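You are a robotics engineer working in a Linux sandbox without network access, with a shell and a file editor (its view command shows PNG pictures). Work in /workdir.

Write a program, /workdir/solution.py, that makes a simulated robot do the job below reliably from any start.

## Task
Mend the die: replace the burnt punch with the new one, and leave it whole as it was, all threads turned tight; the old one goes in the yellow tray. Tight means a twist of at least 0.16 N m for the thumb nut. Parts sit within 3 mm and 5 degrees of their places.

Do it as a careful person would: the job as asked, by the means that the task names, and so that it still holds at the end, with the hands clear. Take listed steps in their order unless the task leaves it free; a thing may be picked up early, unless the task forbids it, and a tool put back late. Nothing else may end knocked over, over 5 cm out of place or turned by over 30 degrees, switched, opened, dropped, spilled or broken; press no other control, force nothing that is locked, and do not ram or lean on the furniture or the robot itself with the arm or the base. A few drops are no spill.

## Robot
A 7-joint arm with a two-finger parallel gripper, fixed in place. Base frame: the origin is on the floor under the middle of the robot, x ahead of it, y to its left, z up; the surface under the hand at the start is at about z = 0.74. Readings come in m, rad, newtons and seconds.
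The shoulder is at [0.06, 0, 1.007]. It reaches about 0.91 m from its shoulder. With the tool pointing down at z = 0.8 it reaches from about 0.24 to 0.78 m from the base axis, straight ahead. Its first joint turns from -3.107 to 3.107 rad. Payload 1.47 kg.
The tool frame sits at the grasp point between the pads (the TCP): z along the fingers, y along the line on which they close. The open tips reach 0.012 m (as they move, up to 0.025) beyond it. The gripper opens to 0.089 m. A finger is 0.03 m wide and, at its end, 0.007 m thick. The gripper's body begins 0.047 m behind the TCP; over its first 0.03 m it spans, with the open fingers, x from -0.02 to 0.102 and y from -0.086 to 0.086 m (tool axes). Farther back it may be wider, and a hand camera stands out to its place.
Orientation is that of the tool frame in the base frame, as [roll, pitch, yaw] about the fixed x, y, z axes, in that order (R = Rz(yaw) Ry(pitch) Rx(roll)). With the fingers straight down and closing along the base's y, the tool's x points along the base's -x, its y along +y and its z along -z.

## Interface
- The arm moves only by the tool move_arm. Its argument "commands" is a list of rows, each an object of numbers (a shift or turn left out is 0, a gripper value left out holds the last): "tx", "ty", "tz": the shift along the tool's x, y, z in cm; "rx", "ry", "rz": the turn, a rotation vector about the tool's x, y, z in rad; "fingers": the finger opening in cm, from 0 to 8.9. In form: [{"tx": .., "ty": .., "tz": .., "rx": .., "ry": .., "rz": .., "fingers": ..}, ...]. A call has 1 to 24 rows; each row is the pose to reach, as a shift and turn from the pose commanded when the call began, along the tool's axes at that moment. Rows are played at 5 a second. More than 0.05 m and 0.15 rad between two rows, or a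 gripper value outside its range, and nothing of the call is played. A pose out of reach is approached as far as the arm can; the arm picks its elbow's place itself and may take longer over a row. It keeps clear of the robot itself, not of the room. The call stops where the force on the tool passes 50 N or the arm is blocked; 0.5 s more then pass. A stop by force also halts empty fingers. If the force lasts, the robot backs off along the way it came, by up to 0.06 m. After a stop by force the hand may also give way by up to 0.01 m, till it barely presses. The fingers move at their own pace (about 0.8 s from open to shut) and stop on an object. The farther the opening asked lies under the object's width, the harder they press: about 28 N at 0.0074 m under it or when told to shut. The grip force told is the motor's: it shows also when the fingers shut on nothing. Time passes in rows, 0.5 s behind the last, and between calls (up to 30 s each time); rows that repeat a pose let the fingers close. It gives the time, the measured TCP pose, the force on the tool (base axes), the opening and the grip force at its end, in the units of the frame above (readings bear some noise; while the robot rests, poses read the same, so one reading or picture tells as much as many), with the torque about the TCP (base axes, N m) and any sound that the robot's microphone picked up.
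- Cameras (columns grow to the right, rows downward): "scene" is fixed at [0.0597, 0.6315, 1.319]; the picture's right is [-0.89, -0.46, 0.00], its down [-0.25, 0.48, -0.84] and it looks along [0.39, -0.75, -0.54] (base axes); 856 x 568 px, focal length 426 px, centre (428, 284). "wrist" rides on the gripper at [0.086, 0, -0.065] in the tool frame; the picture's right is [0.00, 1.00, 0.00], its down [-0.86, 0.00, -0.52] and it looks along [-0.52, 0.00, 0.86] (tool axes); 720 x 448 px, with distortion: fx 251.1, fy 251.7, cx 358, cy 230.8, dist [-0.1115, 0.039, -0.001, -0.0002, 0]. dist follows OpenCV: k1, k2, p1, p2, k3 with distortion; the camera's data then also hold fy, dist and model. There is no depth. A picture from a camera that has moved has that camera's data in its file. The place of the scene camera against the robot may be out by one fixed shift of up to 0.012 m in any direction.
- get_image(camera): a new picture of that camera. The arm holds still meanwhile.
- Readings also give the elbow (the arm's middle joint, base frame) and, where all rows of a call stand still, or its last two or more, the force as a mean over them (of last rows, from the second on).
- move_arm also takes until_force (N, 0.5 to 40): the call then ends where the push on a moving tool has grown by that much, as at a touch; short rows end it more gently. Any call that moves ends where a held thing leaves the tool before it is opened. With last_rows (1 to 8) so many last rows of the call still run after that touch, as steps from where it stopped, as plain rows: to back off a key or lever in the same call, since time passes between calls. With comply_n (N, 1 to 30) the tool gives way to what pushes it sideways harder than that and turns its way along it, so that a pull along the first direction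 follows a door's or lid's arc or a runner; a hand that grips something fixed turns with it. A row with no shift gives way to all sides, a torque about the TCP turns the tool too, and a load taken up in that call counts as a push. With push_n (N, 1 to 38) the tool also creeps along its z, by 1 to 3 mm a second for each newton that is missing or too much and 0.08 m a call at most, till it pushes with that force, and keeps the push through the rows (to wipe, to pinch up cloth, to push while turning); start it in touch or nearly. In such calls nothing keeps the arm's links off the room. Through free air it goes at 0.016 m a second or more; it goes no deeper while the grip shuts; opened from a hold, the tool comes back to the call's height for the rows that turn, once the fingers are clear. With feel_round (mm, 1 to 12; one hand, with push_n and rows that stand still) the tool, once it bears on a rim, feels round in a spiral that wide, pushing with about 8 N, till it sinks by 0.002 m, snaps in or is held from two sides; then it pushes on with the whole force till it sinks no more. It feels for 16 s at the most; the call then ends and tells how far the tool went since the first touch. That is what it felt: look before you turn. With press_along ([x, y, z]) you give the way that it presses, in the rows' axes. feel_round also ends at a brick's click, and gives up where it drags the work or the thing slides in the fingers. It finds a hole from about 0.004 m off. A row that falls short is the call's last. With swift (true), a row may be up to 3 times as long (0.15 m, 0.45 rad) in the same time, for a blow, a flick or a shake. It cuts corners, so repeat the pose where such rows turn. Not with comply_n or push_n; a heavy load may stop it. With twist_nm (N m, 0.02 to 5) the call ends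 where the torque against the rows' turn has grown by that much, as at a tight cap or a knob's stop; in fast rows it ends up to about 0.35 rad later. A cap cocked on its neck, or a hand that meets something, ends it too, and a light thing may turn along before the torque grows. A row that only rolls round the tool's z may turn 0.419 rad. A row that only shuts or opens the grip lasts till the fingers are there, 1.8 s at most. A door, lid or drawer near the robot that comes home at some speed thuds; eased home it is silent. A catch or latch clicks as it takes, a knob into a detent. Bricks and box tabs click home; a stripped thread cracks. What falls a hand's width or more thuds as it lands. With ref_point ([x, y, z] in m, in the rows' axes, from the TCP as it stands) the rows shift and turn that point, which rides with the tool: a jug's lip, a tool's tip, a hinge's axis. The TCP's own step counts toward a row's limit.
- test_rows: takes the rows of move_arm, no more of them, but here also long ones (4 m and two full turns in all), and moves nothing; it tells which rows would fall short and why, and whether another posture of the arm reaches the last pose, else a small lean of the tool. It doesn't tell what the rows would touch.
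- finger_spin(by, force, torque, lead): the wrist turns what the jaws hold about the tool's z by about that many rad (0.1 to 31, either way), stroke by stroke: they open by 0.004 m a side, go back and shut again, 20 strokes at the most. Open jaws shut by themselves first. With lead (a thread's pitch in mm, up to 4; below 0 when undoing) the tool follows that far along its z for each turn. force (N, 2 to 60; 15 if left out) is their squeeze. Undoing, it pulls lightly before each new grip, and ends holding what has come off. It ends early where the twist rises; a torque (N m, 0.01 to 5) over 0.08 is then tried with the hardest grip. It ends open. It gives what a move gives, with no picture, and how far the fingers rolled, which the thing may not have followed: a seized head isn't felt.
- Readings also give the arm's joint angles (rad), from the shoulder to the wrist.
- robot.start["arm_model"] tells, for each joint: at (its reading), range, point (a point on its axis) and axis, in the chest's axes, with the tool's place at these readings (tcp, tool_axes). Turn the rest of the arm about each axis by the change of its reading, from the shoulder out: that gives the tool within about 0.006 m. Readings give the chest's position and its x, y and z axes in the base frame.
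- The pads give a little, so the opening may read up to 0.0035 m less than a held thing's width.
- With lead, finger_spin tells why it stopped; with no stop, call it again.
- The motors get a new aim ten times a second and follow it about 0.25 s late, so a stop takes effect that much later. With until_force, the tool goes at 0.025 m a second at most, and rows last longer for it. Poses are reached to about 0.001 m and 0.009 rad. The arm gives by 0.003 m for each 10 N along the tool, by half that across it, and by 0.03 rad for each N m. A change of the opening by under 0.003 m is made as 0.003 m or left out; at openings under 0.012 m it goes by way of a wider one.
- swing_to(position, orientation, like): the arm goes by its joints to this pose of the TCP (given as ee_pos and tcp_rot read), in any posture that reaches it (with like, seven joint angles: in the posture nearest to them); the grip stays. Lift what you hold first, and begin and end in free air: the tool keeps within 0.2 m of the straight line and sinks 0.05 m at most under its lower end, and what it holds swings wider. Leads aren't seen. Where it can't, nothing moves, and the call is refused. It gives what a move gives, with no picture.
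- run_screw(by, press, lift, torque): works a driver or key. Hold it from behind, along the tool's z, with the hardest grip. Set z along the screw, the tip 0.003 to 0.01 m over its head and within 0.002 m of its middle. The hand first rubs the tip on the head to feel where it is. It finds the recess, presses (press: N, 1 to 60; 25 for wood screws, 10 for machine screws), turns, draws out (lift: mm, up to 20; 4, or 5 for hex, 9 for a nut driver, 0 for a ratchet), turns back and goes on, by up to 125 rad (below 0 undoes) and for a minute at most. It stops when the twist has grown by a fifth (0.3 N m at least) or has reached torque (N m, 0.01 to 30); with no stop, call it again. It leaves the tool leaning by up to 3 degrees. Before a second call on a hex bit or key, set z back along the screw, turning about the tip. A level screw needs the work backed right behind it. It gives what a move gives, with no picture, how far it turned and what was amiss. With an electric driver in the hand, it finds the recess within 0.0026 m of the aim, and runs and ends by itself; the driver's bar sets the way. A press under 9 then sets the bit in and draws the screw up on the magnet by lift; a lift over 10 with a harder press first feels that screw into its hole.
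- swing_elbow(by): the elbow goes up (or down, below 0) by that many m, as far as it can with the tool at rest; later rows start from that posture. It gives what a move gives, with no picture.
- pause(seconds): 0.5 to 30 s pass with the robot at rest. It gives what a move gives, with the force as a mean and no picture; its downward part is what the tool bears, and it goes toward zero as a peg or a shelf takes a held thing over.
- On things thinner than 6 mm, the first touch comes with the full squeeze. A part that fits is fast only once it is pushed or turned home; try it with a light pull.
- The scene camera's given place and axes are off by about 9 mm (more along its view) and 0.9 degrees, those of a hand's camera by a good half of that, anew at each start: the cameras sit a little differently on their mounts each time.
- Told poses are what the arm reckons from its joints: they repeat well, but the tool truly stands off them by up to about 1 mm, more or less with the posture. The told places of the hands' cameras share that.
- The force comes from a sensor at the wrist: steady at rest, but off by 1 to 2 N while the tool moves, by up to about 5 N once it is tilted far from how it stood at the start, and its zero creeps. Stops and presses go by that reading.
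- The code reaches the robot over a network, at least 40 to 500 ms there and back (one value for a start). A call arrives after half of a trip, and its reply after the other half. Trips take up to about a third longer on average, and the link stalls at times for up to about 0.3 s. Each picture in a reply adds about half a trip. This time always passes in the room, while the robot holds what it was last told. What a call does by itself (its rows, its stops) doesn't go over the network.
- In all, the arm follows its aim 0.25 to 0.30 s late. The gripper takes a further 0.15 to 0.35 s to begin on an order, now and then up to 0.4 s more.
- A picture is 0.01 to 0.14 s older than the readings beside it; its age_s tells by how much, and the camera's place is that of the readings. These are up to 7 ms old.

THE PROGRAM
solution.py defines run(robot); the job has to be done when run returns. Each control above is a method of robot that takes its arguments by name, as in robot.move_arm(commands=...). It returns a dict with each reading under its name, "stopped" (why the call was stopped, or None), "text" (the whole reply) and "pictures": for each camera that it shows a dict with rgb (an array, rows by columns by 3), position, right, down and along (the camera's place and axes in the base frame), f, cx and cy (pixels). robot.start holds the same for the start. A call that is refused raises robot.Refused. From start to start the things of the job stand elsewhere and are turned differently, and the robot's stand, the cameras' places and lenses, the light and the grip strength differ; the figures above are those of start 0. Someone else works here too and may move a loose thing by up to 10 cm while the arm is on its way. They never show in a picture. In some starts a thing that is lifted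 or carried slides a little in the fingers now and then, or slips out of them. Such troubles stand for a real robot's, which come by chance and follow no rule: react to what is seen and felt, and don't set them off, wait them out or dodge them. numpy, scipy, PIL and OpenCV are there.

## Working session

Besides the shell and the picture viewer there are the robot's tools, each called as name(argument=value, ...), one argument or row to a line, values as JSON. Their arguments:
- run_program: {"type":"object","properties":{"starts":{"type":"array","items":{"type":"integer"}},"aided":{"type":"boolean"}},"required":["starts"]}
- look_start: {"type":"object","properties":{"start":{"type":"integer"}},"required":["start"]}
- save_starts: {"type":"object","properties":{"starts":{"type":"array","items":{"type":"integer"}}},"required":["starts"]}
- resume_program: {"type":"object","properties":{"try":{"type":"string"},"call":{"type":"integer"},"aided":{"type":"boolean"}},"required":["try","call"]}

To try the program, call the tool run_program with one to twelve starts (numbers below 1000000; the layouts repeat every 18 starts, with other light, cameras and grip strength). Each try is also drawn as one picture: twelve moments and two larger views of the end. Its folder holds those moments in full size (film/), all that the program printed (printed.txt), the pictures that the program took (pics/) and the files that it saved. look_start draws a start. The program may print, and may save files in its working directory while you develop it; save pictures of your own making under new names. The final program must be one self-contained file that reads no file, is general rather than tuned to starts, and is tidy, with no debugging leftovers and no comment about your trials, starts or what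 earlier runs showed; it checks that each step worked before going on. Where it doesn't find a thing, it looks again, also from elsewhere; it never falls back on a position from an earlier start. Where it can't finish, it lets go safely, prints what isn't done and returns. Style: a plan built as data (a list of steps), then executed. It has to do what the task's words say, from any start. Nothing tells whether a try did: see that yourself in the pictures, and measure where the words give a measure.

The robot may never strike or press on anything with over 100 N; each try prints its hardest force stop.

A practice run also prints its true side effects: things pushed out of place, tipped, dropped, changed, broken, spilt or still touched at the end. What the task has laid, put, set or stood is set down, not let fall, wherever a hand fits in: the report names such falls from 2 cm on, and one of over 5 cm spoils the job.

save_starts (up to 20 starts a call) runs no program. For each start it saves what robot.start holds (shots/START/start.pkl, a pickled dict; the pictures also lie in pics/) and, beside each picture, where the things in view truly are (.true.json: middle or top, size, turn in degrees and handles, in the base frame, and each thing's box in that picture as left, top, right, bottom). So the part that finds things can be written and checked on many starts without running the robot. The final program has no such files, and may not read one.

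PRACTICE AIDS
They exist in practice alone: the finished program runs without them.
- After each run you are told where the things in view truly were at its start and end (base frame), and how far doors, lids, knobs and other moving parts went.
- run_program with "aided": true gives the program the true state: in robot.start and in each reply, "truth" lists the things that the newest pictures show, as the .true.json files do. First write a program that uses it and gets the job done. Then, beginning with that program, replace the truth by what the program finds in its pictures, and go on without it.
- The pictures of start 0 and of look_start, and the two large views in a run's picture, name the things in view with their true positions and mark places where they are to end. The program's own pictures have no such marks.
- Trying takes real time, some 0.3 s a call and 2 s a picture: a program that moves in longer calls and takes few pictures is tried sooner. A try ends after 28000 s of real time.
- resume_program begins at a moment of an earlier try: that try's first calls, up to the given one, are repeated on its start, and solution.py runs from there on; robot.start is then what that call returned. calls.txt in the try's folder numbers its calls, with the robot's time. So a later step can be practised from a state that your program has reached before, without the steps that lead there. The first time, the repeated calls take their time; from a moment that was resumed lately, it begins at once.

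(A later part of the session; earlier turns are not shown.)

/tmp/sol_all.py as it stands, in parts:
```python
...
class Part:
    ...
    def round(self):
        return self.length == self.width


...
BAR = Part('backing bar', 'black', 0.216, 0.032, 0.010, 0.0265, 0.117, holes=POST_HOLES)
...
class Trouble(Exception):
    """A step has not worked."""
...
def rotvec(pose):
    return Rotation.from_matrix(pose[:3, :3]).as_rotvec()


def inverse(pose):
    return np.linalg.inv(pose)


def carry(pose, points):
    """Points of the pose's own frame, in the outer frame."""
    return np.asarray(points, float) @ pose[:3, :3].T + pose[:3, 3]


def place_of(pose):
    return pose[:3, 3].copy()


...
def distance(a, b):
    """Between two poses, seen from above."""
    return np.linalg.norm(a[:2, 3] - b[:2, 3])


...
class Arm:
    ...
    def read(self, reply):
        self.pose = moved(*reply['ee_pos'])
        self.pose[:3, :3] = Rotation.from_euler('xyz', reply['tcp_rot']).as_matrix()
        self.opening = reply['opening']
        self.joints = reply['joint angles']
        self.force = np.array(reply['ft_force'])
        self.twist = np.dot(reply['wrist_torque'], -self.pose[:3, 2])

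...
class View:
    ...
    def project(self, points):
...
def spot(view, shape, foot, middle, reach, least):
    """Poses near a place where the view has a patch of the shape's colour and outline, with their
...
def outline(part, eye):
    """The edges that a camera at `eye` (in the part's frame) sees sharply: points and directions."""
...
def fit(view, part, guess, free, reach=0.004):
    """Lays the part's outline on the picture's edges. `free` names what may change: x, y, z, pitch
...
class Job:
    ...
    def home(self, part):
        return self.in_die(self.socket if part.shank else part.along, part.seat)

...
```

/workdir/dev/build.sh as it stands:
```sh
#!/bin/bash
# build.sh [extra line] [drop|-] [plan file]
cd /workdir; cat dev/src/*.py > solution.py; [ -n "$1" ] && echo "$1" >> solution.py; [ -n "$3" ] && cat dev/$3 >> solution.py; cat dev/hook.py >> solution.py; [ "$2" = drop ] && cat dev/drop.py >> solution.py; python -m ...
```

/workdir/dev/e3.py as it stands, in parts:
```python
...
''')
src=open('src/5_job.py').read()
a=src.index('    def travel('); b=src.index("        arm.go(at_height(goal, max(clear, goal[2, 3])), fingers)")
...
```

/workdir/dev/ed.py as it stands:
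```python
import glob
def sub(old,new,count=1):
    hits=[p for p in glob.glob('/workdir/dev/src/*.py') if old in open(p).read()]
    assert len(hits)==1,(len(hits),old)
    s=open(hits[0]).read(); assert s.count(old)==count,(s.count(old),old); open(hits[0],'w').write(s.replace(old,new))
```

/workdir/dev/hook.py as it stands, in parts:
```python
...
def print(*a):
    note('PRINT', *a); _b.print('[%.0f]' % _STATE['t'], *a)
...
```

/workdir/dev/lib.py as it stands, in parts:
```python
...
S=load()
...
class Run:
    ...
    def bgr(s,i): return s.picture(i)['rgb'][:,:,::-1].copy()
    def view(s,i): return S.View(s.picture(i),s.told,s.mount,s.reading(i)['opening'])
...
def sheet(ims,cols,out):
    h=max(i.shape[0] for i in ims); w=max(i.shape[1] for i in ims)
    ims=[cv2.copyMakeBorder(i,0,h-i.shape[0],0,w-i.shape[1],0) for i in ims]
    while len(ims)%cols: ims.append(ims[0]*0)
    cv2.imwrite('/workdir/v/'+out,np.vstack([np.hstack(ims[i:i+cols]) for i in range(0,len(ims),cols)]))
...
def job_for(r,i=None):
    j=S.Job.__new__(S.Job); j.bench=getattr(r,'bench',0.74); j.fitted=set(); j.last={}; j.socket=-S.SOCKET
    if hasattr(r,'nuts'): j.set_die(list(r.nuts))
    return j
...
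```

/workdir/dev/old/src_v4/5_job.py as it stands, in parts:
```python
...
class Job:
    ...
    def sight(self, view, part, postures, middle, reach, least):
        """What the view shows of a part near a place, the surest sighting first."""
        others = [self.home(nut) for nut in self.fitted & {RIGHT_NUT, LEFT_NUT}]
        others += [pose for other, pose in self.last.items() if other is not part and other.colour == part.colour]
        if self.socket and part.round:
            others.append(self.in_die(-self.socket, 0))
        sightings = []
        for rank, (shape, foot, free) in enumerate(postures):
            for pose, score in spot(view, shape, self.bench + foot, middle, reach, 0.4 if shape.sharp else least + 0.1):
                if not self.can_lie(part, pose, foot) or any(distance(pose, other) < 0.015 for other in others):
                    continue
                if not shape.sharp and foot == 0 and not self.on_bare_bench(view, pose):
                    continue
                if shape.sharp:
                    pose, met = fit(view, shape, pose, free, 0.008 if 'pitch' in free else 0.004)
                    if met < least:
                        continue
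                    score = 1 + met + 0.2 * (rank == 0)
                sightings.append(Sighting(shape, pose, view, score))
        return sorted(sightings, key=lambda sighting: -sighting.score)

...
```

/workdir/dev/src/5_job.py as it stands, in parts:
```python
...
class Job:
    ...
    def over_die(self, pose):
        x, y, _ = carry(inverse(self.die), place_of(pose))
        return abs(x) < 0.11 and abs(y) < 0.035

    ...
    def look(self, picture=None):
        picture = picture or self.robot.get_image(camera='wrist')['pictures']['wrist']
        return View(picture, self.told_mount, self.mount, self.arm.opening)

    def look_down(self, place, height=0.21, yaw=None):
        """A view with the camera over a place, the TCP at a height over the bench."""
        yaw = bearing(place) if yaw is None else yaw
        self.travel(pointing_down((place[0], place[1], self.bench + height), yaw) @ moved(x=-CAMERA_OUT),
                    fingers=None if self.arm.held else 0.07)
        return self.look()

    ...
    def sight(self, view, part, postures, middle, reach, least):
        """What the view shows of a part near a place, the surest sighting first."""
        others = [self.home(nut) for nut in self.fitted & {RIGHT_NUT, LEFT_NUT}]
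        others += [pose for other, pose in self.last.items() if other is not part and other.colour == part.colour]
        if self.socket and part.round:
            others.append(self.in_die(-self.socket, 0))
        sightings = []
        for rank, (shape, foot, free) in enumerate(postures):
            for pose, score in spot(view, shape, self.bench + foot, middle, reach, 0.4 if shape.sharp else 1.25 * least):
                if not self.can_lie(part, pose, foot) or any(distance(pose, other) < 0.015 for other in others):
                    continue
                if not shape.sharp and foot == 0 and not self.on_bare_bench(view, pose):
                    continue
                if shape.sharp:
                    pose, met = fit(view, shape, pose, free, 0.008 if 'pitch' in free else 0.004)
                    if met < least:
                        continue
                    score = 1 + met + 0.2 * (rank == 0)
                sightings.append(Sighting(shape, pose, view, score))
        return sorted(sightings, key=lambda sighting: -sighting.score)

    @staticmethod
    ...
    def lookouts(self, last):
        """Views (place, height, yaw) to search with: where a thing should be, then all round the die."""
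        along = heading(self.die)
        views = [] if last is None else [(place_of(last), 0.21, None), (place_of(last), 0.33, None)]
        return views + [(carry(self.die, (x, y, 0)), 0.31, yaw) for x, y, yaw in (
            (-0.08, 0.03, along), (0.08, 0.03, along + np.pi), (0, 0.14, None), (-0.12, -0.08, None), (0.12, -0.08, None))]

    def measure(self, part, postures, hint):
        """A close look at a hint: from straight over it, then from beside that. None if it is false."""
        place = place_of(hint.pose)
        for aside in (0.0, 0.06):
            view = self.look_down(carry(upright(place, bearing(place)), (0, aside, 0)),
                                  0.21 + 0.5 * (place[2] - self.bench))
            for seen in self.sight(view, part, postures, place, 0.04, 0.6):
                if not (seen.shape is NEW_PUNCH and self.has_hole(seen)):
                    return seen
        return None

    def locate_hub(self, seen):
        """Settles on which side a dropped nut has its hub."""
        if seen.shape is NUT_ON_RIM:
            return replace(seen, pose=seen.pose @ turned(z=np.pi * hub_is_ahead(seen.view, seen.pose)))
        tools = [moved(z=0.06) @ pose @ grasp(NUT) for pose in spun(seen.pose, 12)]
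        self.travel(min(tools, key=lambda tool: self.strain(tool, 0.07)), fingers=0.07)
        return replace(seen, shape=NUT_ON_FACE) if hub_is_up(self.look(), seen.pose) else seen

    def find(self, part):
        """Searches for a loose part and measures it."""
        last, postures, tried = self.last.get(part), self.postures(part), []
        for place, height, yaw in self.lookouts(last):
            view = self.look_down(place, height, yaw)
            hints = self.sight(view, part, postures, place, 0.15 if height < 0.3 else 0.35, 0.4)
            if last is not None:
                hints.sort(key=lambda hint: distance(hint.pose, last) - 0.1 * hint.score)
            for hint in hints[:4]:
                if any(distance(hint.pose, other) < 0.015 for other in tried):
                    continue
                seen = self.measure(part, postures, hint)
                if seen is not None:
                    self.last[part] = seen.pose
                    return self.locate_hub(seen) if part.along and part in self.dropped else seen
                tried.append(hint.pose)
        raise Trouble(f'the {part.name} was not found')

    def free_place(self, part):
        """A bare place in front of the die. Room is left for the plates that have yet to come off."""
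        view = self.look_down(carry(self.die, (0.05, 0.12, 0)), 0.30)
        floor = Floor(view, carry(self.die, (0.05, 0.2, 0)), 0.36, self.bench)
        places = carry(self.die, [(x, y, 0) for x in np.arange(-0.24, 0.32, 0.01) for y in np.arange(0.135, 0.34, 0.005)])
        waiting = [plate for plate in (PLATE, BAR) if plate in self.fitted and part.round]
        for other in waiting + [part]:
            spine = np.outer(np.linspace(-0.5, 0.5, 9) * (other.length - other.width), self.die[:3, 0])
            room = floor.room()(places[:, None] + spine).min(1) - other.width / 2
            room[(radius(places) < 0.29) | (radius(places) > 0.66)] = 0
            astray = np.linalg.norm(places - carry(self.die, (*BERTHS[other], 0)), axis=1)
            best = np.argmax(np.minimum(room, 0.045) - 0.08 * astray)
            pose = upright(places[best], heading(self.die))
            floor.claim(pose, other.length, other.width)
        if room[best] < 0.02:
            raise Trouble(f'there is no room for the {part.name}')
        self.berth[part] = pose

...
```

View /workdir/v/p.png

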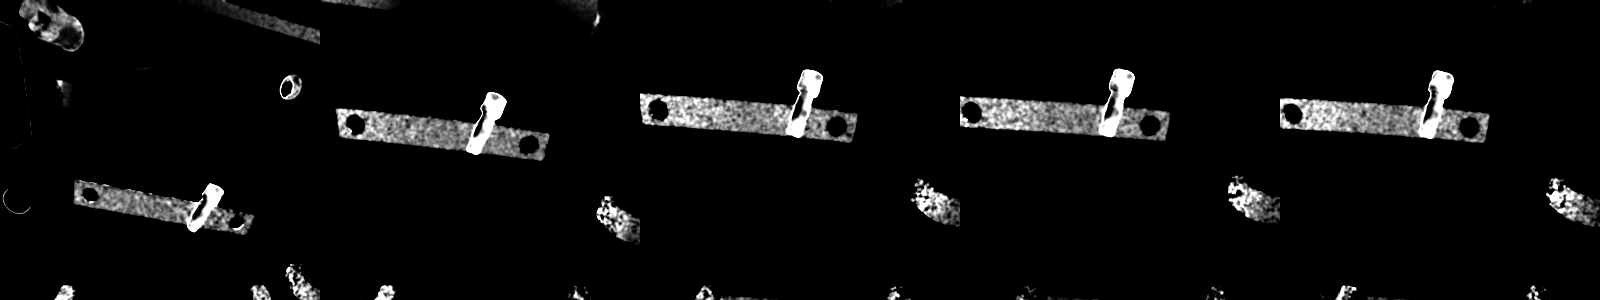

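```bash
cd /workdir/dev; python - <<'E'
from ed import sub
sub("0.4 if shape.sharp else 1.25 * least)","0.4 if shape.sharp else least + 0.1)")
sub("""                    score = 1 + met + 0.2 * (rank == 0)
""","""                    score = 1 + met + 0.2 * (rank == 0)
                elif not shape.round:       # a lying part matches in more than its head
                    score += 0.2
""")
E
./build.sh "DROP_SEED=3; DROP_ROWS=(4,36); DROP_CHANCE={'nut':0.4,'bar':0.6,'plate':0.5}" drop
```

```text
1408 solution.py
```

run_program(
  starts=[0,4,6,8,9,11],
  aided=true,
)

```text
start 0: the program ran to its end; ended at 1258 s after 565 calls; force stops 0; side effects: backing bar was dropped, not set down; die nut was dropped, not set down; die nut was dropped, not set down; picture: runs/026_start0/film.png
truly, at the start (base frame, m): flange pilot middle [0.601, -0.262, 0.775], turned -135.0 degrees; punch plate middle [0.601, -0.262, 0.832], turned -135.0 degrees; black backing bar middle [0.601, -0.262, 0.862], turned -135.0 degrees; blue top plate middle [0.601, -0.262, 0.874], turned -135.0 degrees; silver punch middle [0.634, -0.229, 0.828], turned -135.0 degrees; new punch middle [0.488, -0.432, 0.769], turned 18.0 degrees; die anvil middle [0.634, -0.229, 0.771], turned -135.0 degrees; die spring middle [0.663, -0.2, 0.797], turned -135.0 degrees; die anvil middle [0.568, -0.294, 0.771], turned -135.0 degrees; die spring middle [0.539, -0.324, 0.797], turned -135.0 degrees; thumb nut middle [0.663, -0.2, 0.891], turned -135.0 degrees; thumb nut middle [0.539, -0.324, 0.891], turned -135.0 degrees; burnt punch middle [0.568, -0.294, 0.828], turned -135.0 degrees; tape measure middle [0.304, -0.276, 0.773], turned -136.0 degrees; green solenoid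 valve middle [0.258, -0.506, 0.765], turned -133.0 degrees; blue solenoid valve middle [0.208, -0.555, 0.765], turned -138.0 degrees
truly, at the end (base frame, m): flange pilot middle [0.601, -0.262, 0.775], turned -135.0 degrees; punch plate middle [0.601, -0.262, 0.832], turned -135.0 degrees; black backing bar middle [0.601, -0.262, 0.862], turned -135.0 degrees; blue top plate middle [0.601, -0.262, 0.874], turned -135.0 degrees; silver punch middle [0.634, -0.229, 0.828], turned -135.0 degrees; new punch middle [0.569, -0.295, 0.828], turned -26.0 degrees; die anvil middle [0.634, -0.229, 0.771], turned -135.0 degrees; die spring middle [0.663, -0.2, 0.797], turned -135.0 degrees; die anvil middle [0.568, -0.294, 0.771], turned -135.0 degrees; die spring middle [0.539, -0.324, 0.797], turned -135.0 degrees; thumb nut middle [0.663, -0.2, 0.891], turned -173.0 degrees; thumb nut middle [0.539, -0.324, 0.891], turned -13.0 degrees; burnt punch middle [0.812, -0.23, 0.773], turned -10.0 degrees; yellow tray top [0.831, -0.213, 0.744], turned -137.0 degrees; yellow tray middle [0.831, -0.213, 0.757], turned -137.0 degrees; leaflet middle [0.647, -0.492, 0.873], turned -132.0 degrees
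[336] take off the top plate: the top plate slipped out of the fingers
[402] take off the backing bar: the backing bar slipped out of the fingers
[435] take off the backing bar: the backing bar slipped out of the fingers
[629] put the backing bar back: the backing bar slipped out of the fingers
[665] put the backing bar back: the backing bar slipped out of the fingers
[864] start the left thumb nut: the left thumb nut slipped out of the fingers
[1077] start the right thumb nut: the right thumb nut slipped out of the fingers
[1255] The die is mended.

start 4: the program ran to its end; ended at 1057 s after 437 calls; force stops 0; side effects: none; picture: runs/026_start4/film.png
truly, at the start (base frame, m): flange pilot middle [0.71, 0.04, 0.775], turned -90.0 degrees; punch plate middle [0.71, 0.04, 0.832], turned -90.0 degrees; black backing bar middle [0.71, 0.04, 0.862], turned -90.0 degrees; blue top plate middle [0.71, 0.04, 0.874], turned -90.0 degrees; silver punch middle [0.71, 0.086, 0.828], turned -90.0 degrees; new punch middle [0.592, -0.16, 0.769], turned 72.0 degrees; die anvil middle [0.71, 0.086, 0.771], turned -90.0 degrees; die spring middle [0.71, 0.128, 0.797], turned -90.0 degrees; die anvil middle [0.71, -0.006, 0.771], turned -90.0 degrees; die spring middle [0.71, -0.048, 0.797], turned -90.0 degrees; thumb nut middle [0.71, 0.128, 0.891], turned -90.0 degrees; thumb nut middle [0.71, -0.048, 0.891], turned -90.0 degrees; burnt punch middle [0.71, -0.006, 0.828], turned -90.0 degrees; yellow tray top [0.749, 0.286, 0.744], turned -116.0 degrees; tape measure middle [0.51, -0.18, 0.773], turned -91.0 degrees
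truly, at the end (base frame, m): flange pilot middle [0.71, 0.04, 0.775], turned -90.0 degrees; punch plate middle [0.71, 0.04, 0.832], turned -90.0 degrees; black backing bar middle [0.71, 0.04, 0.862], turned -90.0 degrees; blue top plate middle [0.48, 0.04, 0.747], turned -90.0 degrees; die spring middle [0.71, -0.048, 0.797], turned -90.0 degrees; thumb nut middle [0.55, 0.211, 0.749], turned 118.0 degrees; thumb nut middle [0.54, 0.291, 0.749], turned 148.0 degrees; burnt punch middle [0.739, 0.263, 0.773], turned -16.0 degrees; yellow tray top [0.749, 0.286, 0.744], turned -116.0 degrees; yellow tray middle [0.749, 0.286, 0.757], turned -116.0 degrees; leaflet middle [0.972, -0.027, 0.873], turned -84.0 degrees
[455] put the new punch in: the new punch slipped out of the fingers
[590] put the backing bar back: the backing bar slipped out of the fingers
[657] put the backing bar back: the backing bar was not found
[726] put the backing bar back: the backing bar was not found
[786] put the backing bar back: the backing bar was not found
[845] put the backing bar back: the backing bar was not found
[907] put the backing bar back: the backing bar was not found
[972] put the backing bar back: the backing bar was not found
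[1051] put the backing bar back: the backing bar was not found
[1051] Not done: put the backing bar back; put the top plate back; start the left thumb nut; turn the left thumb nut tight; start the right thumb nut; turn the right thumb nut tight; see that the burnt punch is still in the tray.

start 6: the program ran to its end; ended at 908 s after 362 calls; force stops 0; side effects: none; picture: runs/026_start6/film.png
truly, at the start (base frame, m): flange pilot middle [0.601, -0.403, 0.775], turned -135.0 degrees; punch plate middle [0.601, -0.403, 0.832], turned -135.0 degrees; black backing bar middle [0.601, -0.403, 0.862], turned -135.0 degrees; blue top plate middle [0.601, -0.403, 0.874], turned -135.0 degrees; silver punch middle [0.633, -0.371, 0.828], turned -135.0 degrees; new punch middle [0.471, -0.408, 0.769], turned 11.0 degrees; die anvil middle [0.633, -0.371, 0.771], turned -135.0 degrees; die spring middle [0.663, -0.341, 0.797], turned -135.0 degrees; die anvil middle [0.568, -0.436, 0.771], turned -135.0 degrees; die spring middle [0.539, -0.465, 0.797], turned -135.0 degrees; thumb nut middle [0.663, -0.341, 0.891], turned -135.0 degrees; thumb nut middle [0.539, -0.465, 0.891], turned -135.0 degrees; burnt punch middle [0.568, -0.436, 0.828], turned -135.0 degrees; yellow tray top [0.827, -0.279, 0.744], turned -137.0 degrees; tape measure middle [0.304, -0.417, 0.773], turned -136.0 degrees
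truly, at the end (base frame, m): flange pilot middle [0.601, -0.403, 0.775], turned -135.0 degrees; punch plate middle [0.601, -0.403, 0.832], turned -135.0 degrees; black backing bar middle [0.601, -0.403, 0.862], turned -135.0 degrees; blue top plate middle [0.439, -0.241, 0.747], turned -135.0 degrees; silver punch middle [0.633, -0.371, 0.828], turned -135.0 degrees; new punch middle [0.471, -0.408, 0.769], turned 11.0 degrees; die anvil middle [0.633, -0.371, 0.771], turned -135.0 degrees; die spring middle [0.663, -0.341, 0.797], turned -135.0 degrees; die anvil middle [0.568, -0.436, 0.771], turned -135.0 degrees; die spring middle [0.539, -0.465, 0.797], turned -135.0 degrees; thumb nut middle [0.584, -0.131, 0.749], turned 76.0 degrees; thumb nut middle [0.658, -0.106, 0.749], turned 66.0 degrees; burnt punch middle [0.568, -0.436, 0.828], turned -135.0 degrees; yellow tray top [0.827, -0.279, 0.744], turned -137.0 degrees; yellow tray middle [0.827, -0.279, 0.757], turned -137.0 degrees; leaflet middle [0.847, -0.542, 0.873], turned -135.0 degrees
[178] take off the right thumb nut: the right thumb nut slipped out of the fingers
[473] take off the backing bar: the backing bar slipped out of the fingers
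[530] take off the backing bar: the backing bar was not found
[587] take off the backing bar: the backing bar was not found
[646] take off the backing bar: the backing bar was not found
[704] take off the backing bar: the backing bar was not found
[767] take off the backing bar: the backing bar was not found
[827] take off the backing bar: the backing bar was not found
[902] take off the backing bar: the backing bar was not found
[902] Not done: take off the backing bar; find the burnt punch; put the burnt punch in the tray; put the new punch in; put the backing bar back; put the top plate back; start the left thumb nut; turn the left thumb nut tight; start the right thumb nut; turn the right thumb nut tight; see that the burnt punch is still in the tray.

start 8: the program ran to its end; ended at 857 s after 483 calls; force stops 0; side effects: die nut on the floor; picture: runs/026_start8/film.png
truly, at the start (base frame, m): flange pilot middle [0.495, -0.368, 0.775], turned -135.0 degrees; punch plate middle [0.495, -0.368, 0.832], turned -135.0 degrees; black backing bar middle [0.495, -0.368, 0.862], turned -135.0 degrees; blue top plate middle [0.495, -0.368, 0.874], turned -135.0 degrees; silver punch middle [0.527, -0.335, 0.828], turned -135.0 degrees; die anvil middle [0.527, -0.335, 0.771], turned -135.0 degrees; die spring middle [0.557, -0.306, 0.797], turned -135.0 degrees; die anvil middle [0.462, -0.4, 0.771], turned -135.0 degrees; die spring middle [0.433, -0.43, 0.797], turned -135.0 degrees; thumb nut middle [0.557, -0.306, 0.891], turned -135.0 degrees; thumb nut middle [0.433, -0.43, 0.891], turned -135.0 degrees; burnt punch middle [0.462, -0.4, 0.828], turned -135.0 degrees; yellow tray top [0.68, -0.202, 0.744], turned -151.0 degrees
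truly, at the end (base frame, m): flange pilot middle [0.495, -0.368, 0.775], turned -135.0 degrees; punch plate middle [0.495, -0.368, 0.832], turned -135.0 degrees; blue top plate middle [0.495, -0.368, 0.874], turned -135.0 degrees; new punch middle [0.533, -0.507, 0.769], turned -134.0 degrees; die anvil middle [0.527, -0.335, 0.771], turned -135.0 degrees; die spring middle [0.557, -0.306, 0.797], turned -135.0 degrees; die anvil middle [0.462, -0.4, 0.771], turned -135.0 degrees; die spring middle [0.433, -0.43, 0.797], turned -135.0 degrees; thumb nut middle [0.557, -0.306, 0.891], turned -135.0 degrees; yellow tray top [0.68, -0.202, 0.744], turned -151.0 degrees; leaflet middle [0.64, -0.595, 0.873], turned -133.0 degrees; yellow tray middle [0.68, -0.202, 0.757], turned -151.0 degrees; tape measure middle [0.198, -0.382, 0.773], turned -136.0 degrees
[192] take off the right thumb nut: the right thumb nut slipped out of the fingers
[300] take off the right thumb nut: the right thumb nut was not found
[398] take off the right thumb nut: the right thumb nut was not found
[486] take off the right thumb nut: the right thumb nut was not found
[575] take off the right thumb nut: the right thumb nut was not found
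[672] take off the right thumb nut: the right thumb nut was not found
[767] take off the right thumb nut: the right thumb nut was not found
[854] take off the right thumb nut: the right thumb nut was not found
[854] Not done: take off the right thumb nut; take off the left thumb nut; take off the top plate; take off the backing bar; find the burnt punch; put the burnt punch in the tray; put the new punch in; put the backing bar back; put the top plate back; start the left thumb nut; turn the left thumb nut tight; start the right thumb nut; turn the right thumb nut tight; see that the burnt punch is still in the tray.

start 9: the program ran to its end; ended at 1033 s after 456 calls; force stops 0; side effects: none; picture: runs/026_start9/film.png
truly, at the start (base frame, m): flange pilot middle [0.53, -0.403, 0.775], turned -135.0 degrees; punch plate middle [0.53, -0.403, 0.832], turned -135.0 degrees; black backing bar middle [0.53, -0.403, 0.862], turned -135.0 degrees; blue top plate middle [0.53, -0.403, 0.874], turned -135.0 degrees; silver punch middle [0.563, -0.371, 0.828], turned -135.0 degrees; new punch middle [0.397, -0.597, 0.769], turned -83.0 degrees; die anvil middle [0.563, -0.371, 0.771], turned -135.0 degrees; die spring middle [0.592, -0.341, 0.797], turned -135.0 degrees; die anvil middle [0.498, -0.436, 0.771], turned -135.0 degrees; die spring middle [0.468, -0.465, 0.797], turned -135.0 degrees; thumb nut middle [0.592, -0.341, 0.891], turned -135.0 degrees; thumb nut middle [0.468, -0.465, 0.891], turned -135.0 degrees; burnt punch middle [0.498, -0.436, 0.828], turned -135.0 degrees; yellow tray top [0.739, -0.256, 0.744], turned -142.0 degrees; tape measure middle [0.233, -0.417, 0.773], turned -136.0 degrees
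truly, at the end (base frame, m): flange pilot middle [0.53, -0.403, 0.775], turned -135.0 degrees; punch plate middle [0.53, -0.403, 0.832], turned -135.0 degrees; black backing bar middle [0.53, -0.404, 0.862], turned -135.0 degrees; blue top plate middle [0.531, -0.403, 0.874], turned -135.0 degrees; silver punch middle [0.563, -0.371, 0.828], turned -135.0 degrees; new punch middle [0.498, -0.437, 0.828], turned -38.0 degrees; die anvil middle [0.563, -0.371, 0.771], turned -135.0 degrees; die spring middle [0.592, -0.341, 0.797], turned -135.0 degrees; die anvil middle [0.498, -0.436, 0.771], turned -135.0 degrees; die spring middle [0.468, -0.465, 0.797], turned -135.0 degrees; thumb nut middle [0.592, -0.341, 0.891], turned -153.0 degrees; thumb nut middle [0.468, -0.465, 0.891], turned -77.0 degrees; burnt punch middle [0.731, -0.248, 0.773], turned -149.0 degrees; yellow tray top [0.739, -0.256, 0.744], turned -142.0 degrees; yellow tray middle [0.739, -0.256, 0.757], turned -142.0 degrees
[529] put the backing bar back: the backing bar slipped out of the fingers
[560] put the backing bar back: the backing bar slipped out of the fingers
[1030] The die is mended.

start 11: the program ran to its end; ended at 1246 s after 528 calls; force stops 0; side effects: backing bar was dropped, not set down; die top was dropped, not set down; picture: runs/026_start11/film.png
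truly, at the start (base frame, m): flange pilot middle [0.61, 0.24, 0.775], turned -90.0 degrees; punch plate middle [0.61, 0.24, 0.832], turned -90.0 degrees; black backing bar middle [0.61, 0.24, 0.862], turned -90.0 degrees; blue top plate middle [0.61, 0.24, 0.874], turned -90.0 degrees; silver punch middle [0.61, 0.286, 0.828], turned -90.0 degrees; die anvil middle [0.61, 0.286, 0.771], turned -90.0 degrees; die spring middle [0.61, 0.328, 0.797], turned -90.0 degrees; die anvil middle [0.61, 0.194, 0.771], turned -90.0 degrees; die spring middle [0.61, 0.152, 0.797], turned -90.0 degrees; thumb nut middle [0.61, 0.328, 0.891], turned -90.0 degrees; thumb nut middle [0.61, 0.152, 0.891], turned -90.0 degrees; burnt punch middle [0.61, 0.194, 0.828], turned -90.0 degrees; yellow tray top [0.62, 0.464, 0.744], turned -99.0 degrees
truly, at the end (base frame, m): punch plate middle [0.61, 0.24, 0.832], turned -90.0 degrees; black backing bar middle [0.61, 0.241, 0.862], turned -90.0 degrees; blue top plate middle [0.61, 0.24, 0.874], turned -90.0 degrees; die spring middle [0.61, 0.328, 0.797], turned -90.0 degrees; thumb nut middle [0.61, 0.328, 0.891], turned -93.0 degrees; thumb nut middle [0.61, 0.152, 0.891], turned -106.0 degrees; burnt punch middle [0.609, 0.467, 0.773], turned -124.0 degrees; yellow tray top [0.62, 0.464, 0.744], turned -99.0 degrees; yellow tray middle [0.62, 0.464, 0.757], turned -99.0 degrees; leaflet middle [0.815, 0.144, 0.873], turned -80.0 degrees
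[322] take off the left thumb nut: the left thumb nut slipped out of the fingers
[405] take off the backing bar: the backing bar slipped out of the fingers
[609] put the backing bar back: the backing bar slipped out of the fingers
[709] put the top plate back: the top plate is not where it was
[754] put the top plate back: the top plate slipped out of the fingers
[1044] start the right thumb nut: the right thumb nut slipped out of the fingers
[1243] The die is mended.
```

```bash
cd /workdir/runs; grep -B6 -A4 "slipped" 026_start8/notes.txt | cut -c1-200; for s in 4 6; do echo "## $s"; grep -B3 -A12 "bar slipped" 026_start$s/notes.txt | cut -c1-200; done
```

```text
[ 175 #81]    release -> None z 0.9165
[ 185 #85]    nut_is_fast -> False 
[ 188 #87] STOP stopped in row 6: the held thing left the tool; the commanded pose is now the measured one [0.4798, -0.2818, 0.9446]
[ 188 #87] HEARD ['heard: thud']
[ 190 #88] HEARD ['heard: thud, thud']
[ 192 #89] DROPPED right thumb nut die frame [0.052 0.071 0.205] opening 0.0
[ 192 #89] PRINT take off the right thumb nut: the right thumb nut slipped out of the fingers
[ 195 #91]    unwind -> None [-0.79  0.1   0.22  1.8  -0.03  1.25 -2.18]
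[ 201 #94]    sight right thumb nut -> [] 
[ 206 #96]    sight right thumb nut -> [<thumb nut(side) [ 0.6025 -0.194   0.7402]/[  0.   0. 148.] 0.70>] 
[ 210 #98]    sight right thumb nut -> [] 
## 4
[ 564 #270]    find backing bar -> <backing bar [0.5695 0.0413 0.7392]/[ 0.   0.  90.3] 2.20> 
[ 564 #270]    best_hold <backing bar [0.5695 0.0413 0.7392]/[ 0.   0.  90.3] 2.20> -> [0.5695 0.0413 0.7657]/[180.    0.  -89.7] 
[ 590 #282] DROPPED backing bar die frame [-0.001  0.     0.205] opening 0.0
[ 590 #282] PRINT put the backing bar back: the backing bar slipped out of the fingers
[ 594 #284]    sight backing bar -> [<backing bar [0.7085 0.0402 0.856 ]/[ 0.7 -0.5 90.1] 1.46>, <backing bar [ 0.6867 -0.1729  0.7617]/[  1.4 -48.8  88.1] 1.42>] 
[ 599 #286]    sight backing bar -> [] 
[ 603 #288]    sight backing bar -> [] 
[ 607 #290]    sight backing bar -> [] 
[ 611 #292]    sight backing bar -> [] 
[ 615 #294]    sight backing bar -> [<backing bar [0.7086 0.0399 0.8554]/[ 0.5 -2.3 90. ] 1.52>, <backing bar [0.7087 0.0397 0.8555]/[ 0.1 -2.6 90. ] 1.50>] 
[ 622 #296]    sight backing bar -> [] 
[ 629 #298]    unwind -> None [-0.23  0.62  0.05  0.93 -0.03  1.58 -1.76]
[ 636 #301]    sight backing bar -> [] 
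[ 644 #303]    sight backing bar -> [] 
[ 650 #305]    sight backing bar -> [] 
[ 657 #307]    sight backing bar -> [<backing bar [0.7007 0.0396 0.8389]/[-39.7   2.5  91.2] 1.42>] 
## 6
[ 456 #210]    free_place backing bar -> None {'right thumb nut': [0.25, 0.17], 'left thumb nut': [0.18, 0.205], 'top plate': [0.0, 0.23], 'backing bar': [0.03, 0.145]}
[ 456 #210]    best_hold <backing bar [ 0.601  -0.4031  0.8575]/[ 0.  0. 45.] 0.00> -> [ 0.601  -0.4031  0.884 ]/[180.   0.  45.] 
[ 473 #218] DROPPED backing bar die frame [ 0.    -0.     0.186] opening 0.0
[ 473 #218] PRINT take off the backing bar: the backing bar slipped out of the fingers
[ 478 #221]    sight backing bar -> [<backing bar [ 0.6016 -0.4026  0.8568]/[-1.6  0.1 45.4] 1.48>] 
[ 482 #223]    sight backing bar -> [] 
[ 486 #225]    sight backing bar -> [] 
[ 490 #227]    sight backing bar -> [<backing bar [ 0.6017 -0.4032  0.8561]/[-5.   0.5 45.4] 1.54>, <backing bar [ 0.6017 -0.4032  0.8562]/[-5.1  0.5 45.4] 1.52>] 
[ 497 #229]    sight backing bar -> [] 
[ 508 #232]    sight backing bar -> [] 
[ 516 #234]    sight backing bar -> [] 
[ 523 #236]    sight backing bar -> [] 
[ 530 #238]    sight backing bar -> [<backing bar [ 0.6096 -0.4086  0.8862]/[-2.3 -0.2 45.1] 1.44>, <backing bar [ 0.6095 -0.4085  0.8862]/[-2.2 -0.2 45.1] 1.44>] 
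[ 530 #238] PRINT take off the backing bar: the backing bar was not found
[ 536 #240]    sight backing bar -> [<backing bar [ 0.6011 -0.4031  0.8569]/[-1.1 -0.1 45.3] 1.56>] 
[ 540 #242]    sight backing bar -> [] 
```

```bash
cd /workdir/dev; cat > t.py <<'E'
from lib import *
ims=[]
for name,idx in (('026_start4',(283,285,287)),('026_start6',(220,222,224))):
    r=Run(name); j=job_for(r)
    for i in idx:
        v=r.view(i); home=j.home(S.BAR)
        sp=S.spot(v,S.BAR,r.bench+S.BAR.seat,S.place_of(home),0.04,0.2)
        p,met=S.fit(v,S.BAR,home,'x y z roll pitch yaw',0.008); p2,met2=S.fit(v,S.BAR,home,'x y yaw')
        print(name,i,[round(float(s),2) for _,s in sp],met,met2)
        im=r.bgr(i)
        pts,_=S.outline(S.BAR,S.carry(S.inverse(p),S.place_of(v.camera)))
        c=v.project(S.place_of(home)).astype(int); x0=max(0,c[0]-200); y0=max(0,c[1]-90)
        im=cv2.resize(im[y0:y0+180,x0:x0+400],None,fx=2,fy=2,interpolation=cv2.INTER_CUBIC)
        for q in v.project(S.carry(p,pts)): cv2.circle(im,tuple(np.rint((q-[x0,y0]+.5)*2-.5).astype(int)),1,(0,0,255),-1)
        g=cv2.resize(np.clip(v.contrast['black']*4+100,0,255).astype(np.uint8)[y0:y0+180,x0:x0+400],None,fx=2,fy=2)
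        if i!=idx[2]: ims+=[im,cv2.cvtColor(g,cv2.COLOR_GRAY2BGR)]
sheet(ims,2,'p.png')
E
python t.py
```

```text
026_start4 283 [0.73] 0.46153846153846156 0.46153846153846156
026_start4 285 [0.8] 0.5 0.5192307692307693
026_start4 287 [0.82] 0.34615384615384615 0.28846153846153844
026_start6 220 [0.84] 0.46153846153846156 0.4423076923076923
026_start6 222 [0.91] 0.5384615384615384 0.40384615384615385
026_start6 224 [0.87] 0.36538461538461536 0.38461538461538464
```

View /workdir/v/p.png

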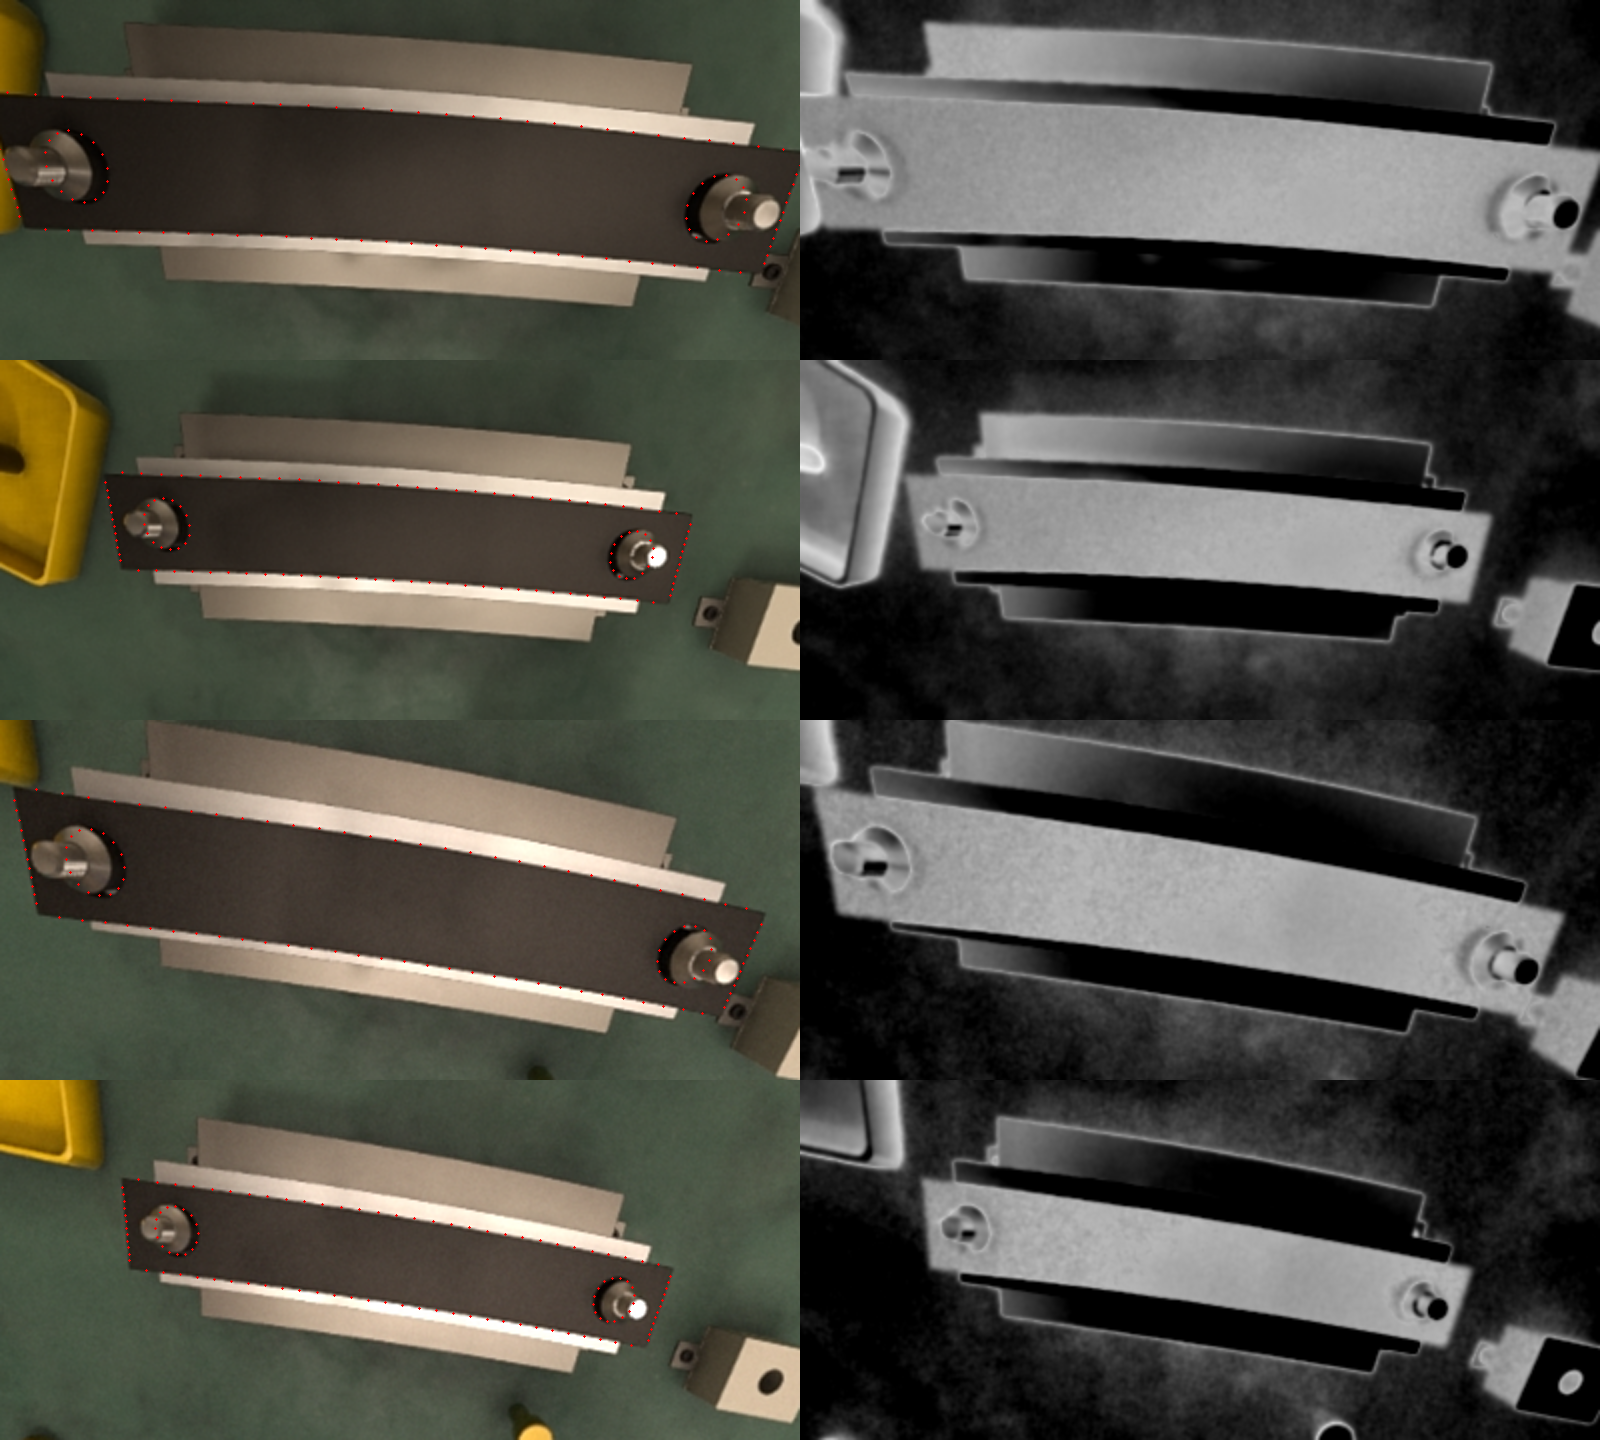

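```bash
cd /workdir/dev; python - <<'E'
from ed import sub
sub("""                    pose, met = fit(view, shape, pose, free, 0.008 if 'pitch' in free else 0.004)
""","""                    on_posts = not shape.round and self.over_die(pose)      # which fill its holes
                    pose, met = fit(view, replace(shape, holes=()) if on_posts else shape, pose, free,
                                    0.008 if 'pitch' in free else 0.004)
""")
sub("def measure(self, part, postures, hint):","def measure(self, part, postures, hint, least):")
sub("place, 0.04, 0.6):","place, 0.04, least):")
old=open('src/5_job.py').read(); a=old.index("    def find(self, part):"); b=old.index("    def free_place")
sub(old[a:b],'''    def search(self, part, least):
        """Goes from view to view till a hint of the part bears a close look. None if none does."""
        last, postures, tried = self.last.get(part), self.postures(part), []
        for place, height, yaw in self.lookouts(last):
            view = self.look_down(place, height, yaw)
            hints = self.sight(view, part, postures, place, 0.15 if height < 0.3 else 0.35, least - 0.2)
            if last is not None:
                hints.sort(key=lambda hint: distance(hint.pose, last) - 0.1 * hint.score)
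            for hint in hints[:4]:
                if any(distance(hint.pose, other) < 0.015 for other in tried):
                    continue
                seen = self.measure(part, postures, hint, least)
                if seen is not None:
                    return seen
                tried.append(hint.pose)
        return None

    def find(self, part):
        """Finds a loose part and measures it. A second search asks less of its looks."""
        seen = self.search(part, 0.6) or self.search(part, 0.47)
        if seen is None:
            raise Trouble(f'the {part.name} was not found')
        self.last[part] = seen.pose
        return self.locate_hub(seen) if part.along and part in self.dropped else seen

''')
E
cat > t.py <<'E'
from lib import *
for name,idx in (('026_start4',(283,285,287)),('026_start6',(220,222,224))):
    r=Run(name); j=job_for(r); j.last={S.BAR:j.die}
    for i in idx:
        v=r.view(i)
        print(name,i,[(S.carry(S.inverse(j.die),S.place_of(s.pose)).round(4).tolist(),np.degrees(S.rotvec(S.inverse(j.die)@s.pose)).round(1).tolist(),round(s.score,2)) for s in j.sight(v,S.BAR,j.postures(S.BAR),S.place_of(j.die),0.04,0.6)])
E
python t.py; cd ../runs; for s in 0 11; do echo "## $s"; grep -A8 "slipped" 026_start$s/notes.txt | grep "DROPPED\|slipped\|find \|TRUE\|drag\|tip_up" | cut -c1-170; done
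```

```text
026_start4 283 [([-0.0008, 0.0009, 0.1169], [1.0, -1.0, -0.1], np.float64(1.79))]
026_start4 285 [([-0.0012, 0.0006, 0.1165], [-0.0, -2.0, -0.1], np.float64(1.97))]
026_start4 287 [([-0.0001, 0.002, 0.1181], [9.2, -0.7, 0.0], np.float64(1.67))]
026_start6 220 [([-0.0, -0.0, 0.1162], [-1.1, -0.5, 0.4], np.float64(1.79))]
026_start6 222 [([-0.0002, -0.0002, 0.1159], [-0.9, -0.5, 0.4], np.float64(2.0)), ([-0.0002, -0.0002, 0.1159], [-1.0, -0.5, 0.4], np.float64(2.0))]
026_start6 224 [([0.0005, -0.0005, 0.1153], [-3.3, 0.6, 0.4], np.float64(1.71))]
## 0
[ 336 #158] PRINT take off the top plate: the top plate slipped out of the fingers
[ 345 #163]    find top plate -> <top plate [ 0.6006 -0.2624  0.8667]/[-0.1 -0.1 45. ] 2.00> 
[ 402 #190] PRINT take off the backing bar: the backing bar slipped out of the fingers
[ 410 #194]    find backing bar -> <backing bar [ 0.5007 -0.1601  0.74  ]/[ 0.   0.  45.4] 2.07> 
[ 435 #205] PRINT take off the backing bar: the backing bar slipped out of the fingers
[ 446 #210]    find backing bar -> <backing bar [ 0.5033 -0.1646  0.74  ]/[ 0.   0.  45.9] 2.08> 
[ 481 #226] == find the burnt punch
[ 629 #296] PRINT put the backing bar back: the backing bar slipped out of the fingers
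[ 638 #300]    find backing bar -> <backing bar [ 0.5043 -0.1659  0.74  ]/[ 0.   0.  44.5] 1.99> 
[ 665 #312] DROPPED backing bar die frame [-0.     0.     0.205] opening 0.0
[ 665 #312] PRINT put the backing bar back: the backing bar slipped out of the fingers
[ 670 #314]       TRUE ['black backing bar [0.007 0.088 0.005] tilt 180']
[ 674 #316]    find backing bar -> <backing bar [ 0.5444 -0.1953  0.74  ]/[ 0.   0.  36.7] 2.10> 
[ 700 #324]    drag <backing bar [ 0.5444 -0.1953  0.74  ]/[ 0.   0.  36.7] 2.10> -> None 
[ 707 #328]       TRUE ['black backing bar [-0.015  0.133  0.005] tilt 180']
[ 864 #397] PRINT start the left thumb nut: the left thumb nut slipped out of the fingers
[ 887 #406]    find left thumb nut -> <left thumb nut [ 0.5695 -0.1566  0.74  ]/[0. 0. 0.] 2.20> 
[1077 #488] PRINT start the right thumb nut: the right thumb nut slipped out of the fingers
[1095 #495]    find right thumb nut -> <right thumb nut [ 0.5767 -0.1274  0.74  ]/[0. 0. 0.] 2.19> 
## 11
[ 322 #142] PRINT take off the left thumb nut: the left thumb nut slipped out of the fingers
[ 344 #151]    find left thumb nut -> <left thumb nut [0.4411 0.3991 0.7407]/[0. 0. 0.] 2.20> 
[ 405 #181] PRINT take off the backing bar: the backing bar slipped out of the fingers
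[ 413 #185]    find backing bar -> <backing bar [0.4787 0.2365 0.7407]/[ 0.   0.  93.8] 2.14> 
[ 451 #201] == find the burnt punch
[ 609 #271] PRINT put the backing bar back: the backing bar slipped out of the fingers
[ 623 #277]    find backing bar -> <backing bar [0.4767 0.2506 0.7407]/[ 0.   0.  81.4] 2.10> 
[ 754 #328] PRINT put the top plate back: the top plate slipped out of the fingers
[ 768 #335]    find top plate -> <top plate [0.3294 0.2893 0.7407]/[ 0.   0.  85.4] 2.20> 
[1044 #447] PRINT start the right thumb nut: the right thumb nut slipped out of the fingers
[1065 #455]    find right thumb nut -> <right thumb nut [0.4055 0.459  0.7407]/[0. 0. 0.] 2.14> 
```

```bash
cd /workdir/runs; for s in 0 11 9; do echo "## $s"; grep -B4 "slipped" 026_start$s/notes.txt | grep "DROPPED\|slipped\|STOP\|HEARD" | cut -c1-170; done; ls 026_start0; head -c 600 026_start0/calls.txt
```

```text
## 0
[ 336 #158] DROPPED top plate die frame [-0.     0.     0.189] opening 0.0
[ 336 #158] PRINT take off the top plate: the top plate slipped out of the fingers
[ 399 #188] HEARD ['heard: thud']
[ 402 #190] DROPPED backing bar die frame [-0.001  0.14   0.204] opening 0.0
[ 402 #190] PRINT take off the backing bar: the backing bar slipped out of the fingers
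[ 435 #205] STOP stopped in row 5: the held thing left the tool; the commanded pose is now the measured one [0.5028, -0.1626, 0.8452]
[ 435 #205] HEARD ['heard: thud']
[ 435 #205] PRINT take off the backing bar: the backing bar slipped out of the fingers
[ 629 #296] STOP stopped in row 7: the held thing left the tool; the commanded pose is now the measured one [0.5021, -0.1632, 0.9445]
[ 629 #296] HEARD ['heard: thud']
[ 629 #296] PRINT put the backing bar back: the backing bar slipped out of the fingers
[ 662 #310] HEARD ['heard: thud']
[ 665 #312] DROPPED backing bar die frame [-0.     0.     0.205] opening 0.0
[ 665 #312] PRINT put the backing bar back: the backing bar slipped out of the fingers
[ 861 #395] HEARD ['heard: thud']
[ 864 #397] DROPPED left thumb nut die frame [0.161 0.143 0.205] opening 0.0
[ 864 #397] PRINT start the left thumb nut: the left thumb nut slipped out of the fingers
[1074 #486] HEARD ['heard: thud']
[1077 #488] DROPPED right thumb nut die frame [0.044 0.076 0.205] opening 0.0
[1077 #488] PRINT start the right thumb nut: the right thumb nut slipped out of the fingers
## 11
[ 322 #142] DROPPED left thumb nut die frame [0.159 0.17  0.054] opening 0.0
[ 322 #142] PRINT take off the left thumb nut: the left thumb nut slipped out of the fingers
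[ 405 #181] DROPPED backing bar die frame [-0.     0.105  0.205] opening 0.0
[ 405 #181] PRINT take off the backing bar: the backing bar slipped out of the fingers
[ 609 #271] DROPPED backing bar die frame [-0.001 -0.     0.204] opening 0.0
[ 609 #271] PRINT put the backing bar back: the backing bar slipped out of the fingers
[ 751 #326] HEARD ['heard: thud']
[ 754 #328] DROPPED top plate die frame [0.037 0.207 0.203] opening 0.0
[ 754 #328] PRINT put the top plate back: the top plate slipped out of the fingers
[1041 #445] HEARD ['heard: thud']
[1044 #447] DROPPED right thumb nut die frame [0.22  0.204 0.205] opening 0.0
[1044 #447] PRINT start the right thumb nut: the right thumb nut slipped out of the fingers
## 9
[ 526 #244] HEARD ['heard: thud']
[ 529 #246] DROPPED backing bar die frame [-0.     0.14   0.204] opening 0.0
[ 529 #246] PRINT put the backing bar back: the backing bar slipped out of the fingers
[ 560 #259] STOP stopped in row 6: the held thing left the tool; the commanded pose is now the measured one [0.4309, -0.3039, 0.9362]
[ 560 #259] PRINT put the backing bar back: the backing bar slipped out of the fingers
calls.txt
film
film.png
log.pkl
notes.txt
pics
printed.txt
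solution.py
1 6.4 s move_arm
2 8.3 s move_arm
3 8.4 s get_image
4 13.0 s move_arm
5 14.8 s move_arm
6 17.6 s move_arm
7 18.9 s move_arm
8 20.7 s move_arm
9 22.0 s move_arm
10 22.1 s get_image
11 23.8 s move_arm
12 25.2 s move_arm
13 25.4 s get_image
14 29.8 s move_arm
15 29.9 s get_image
16 31.7 s move_arm
17 31.9 s get_image
18 34.2 s move_arm
19 34.3 s get_image
20 38.7 s move_arm
21 38.8 s get_image
22 40.5 s move_arm
23 41.8 s move_arm
24 41.9 s get_image
25 43.5 s move_arm
26 48.2 s move_arm
27 50.9 s move_arm
28 51.0 s get_image
29 55.5 s move_arm
30 55.7 s get_image
31 59.9 s move_arm
32 60.0 s get
```

```bash
cd /workdir/dev; ./build.sh "DROP_SEED=4; DROP_ROWS=(2,14); DROP_CHANCE={'nut':0.6,'bar':0.8,'plate':0.7,'punch':0.8}" drop
```

```text
1417 solution.py
```

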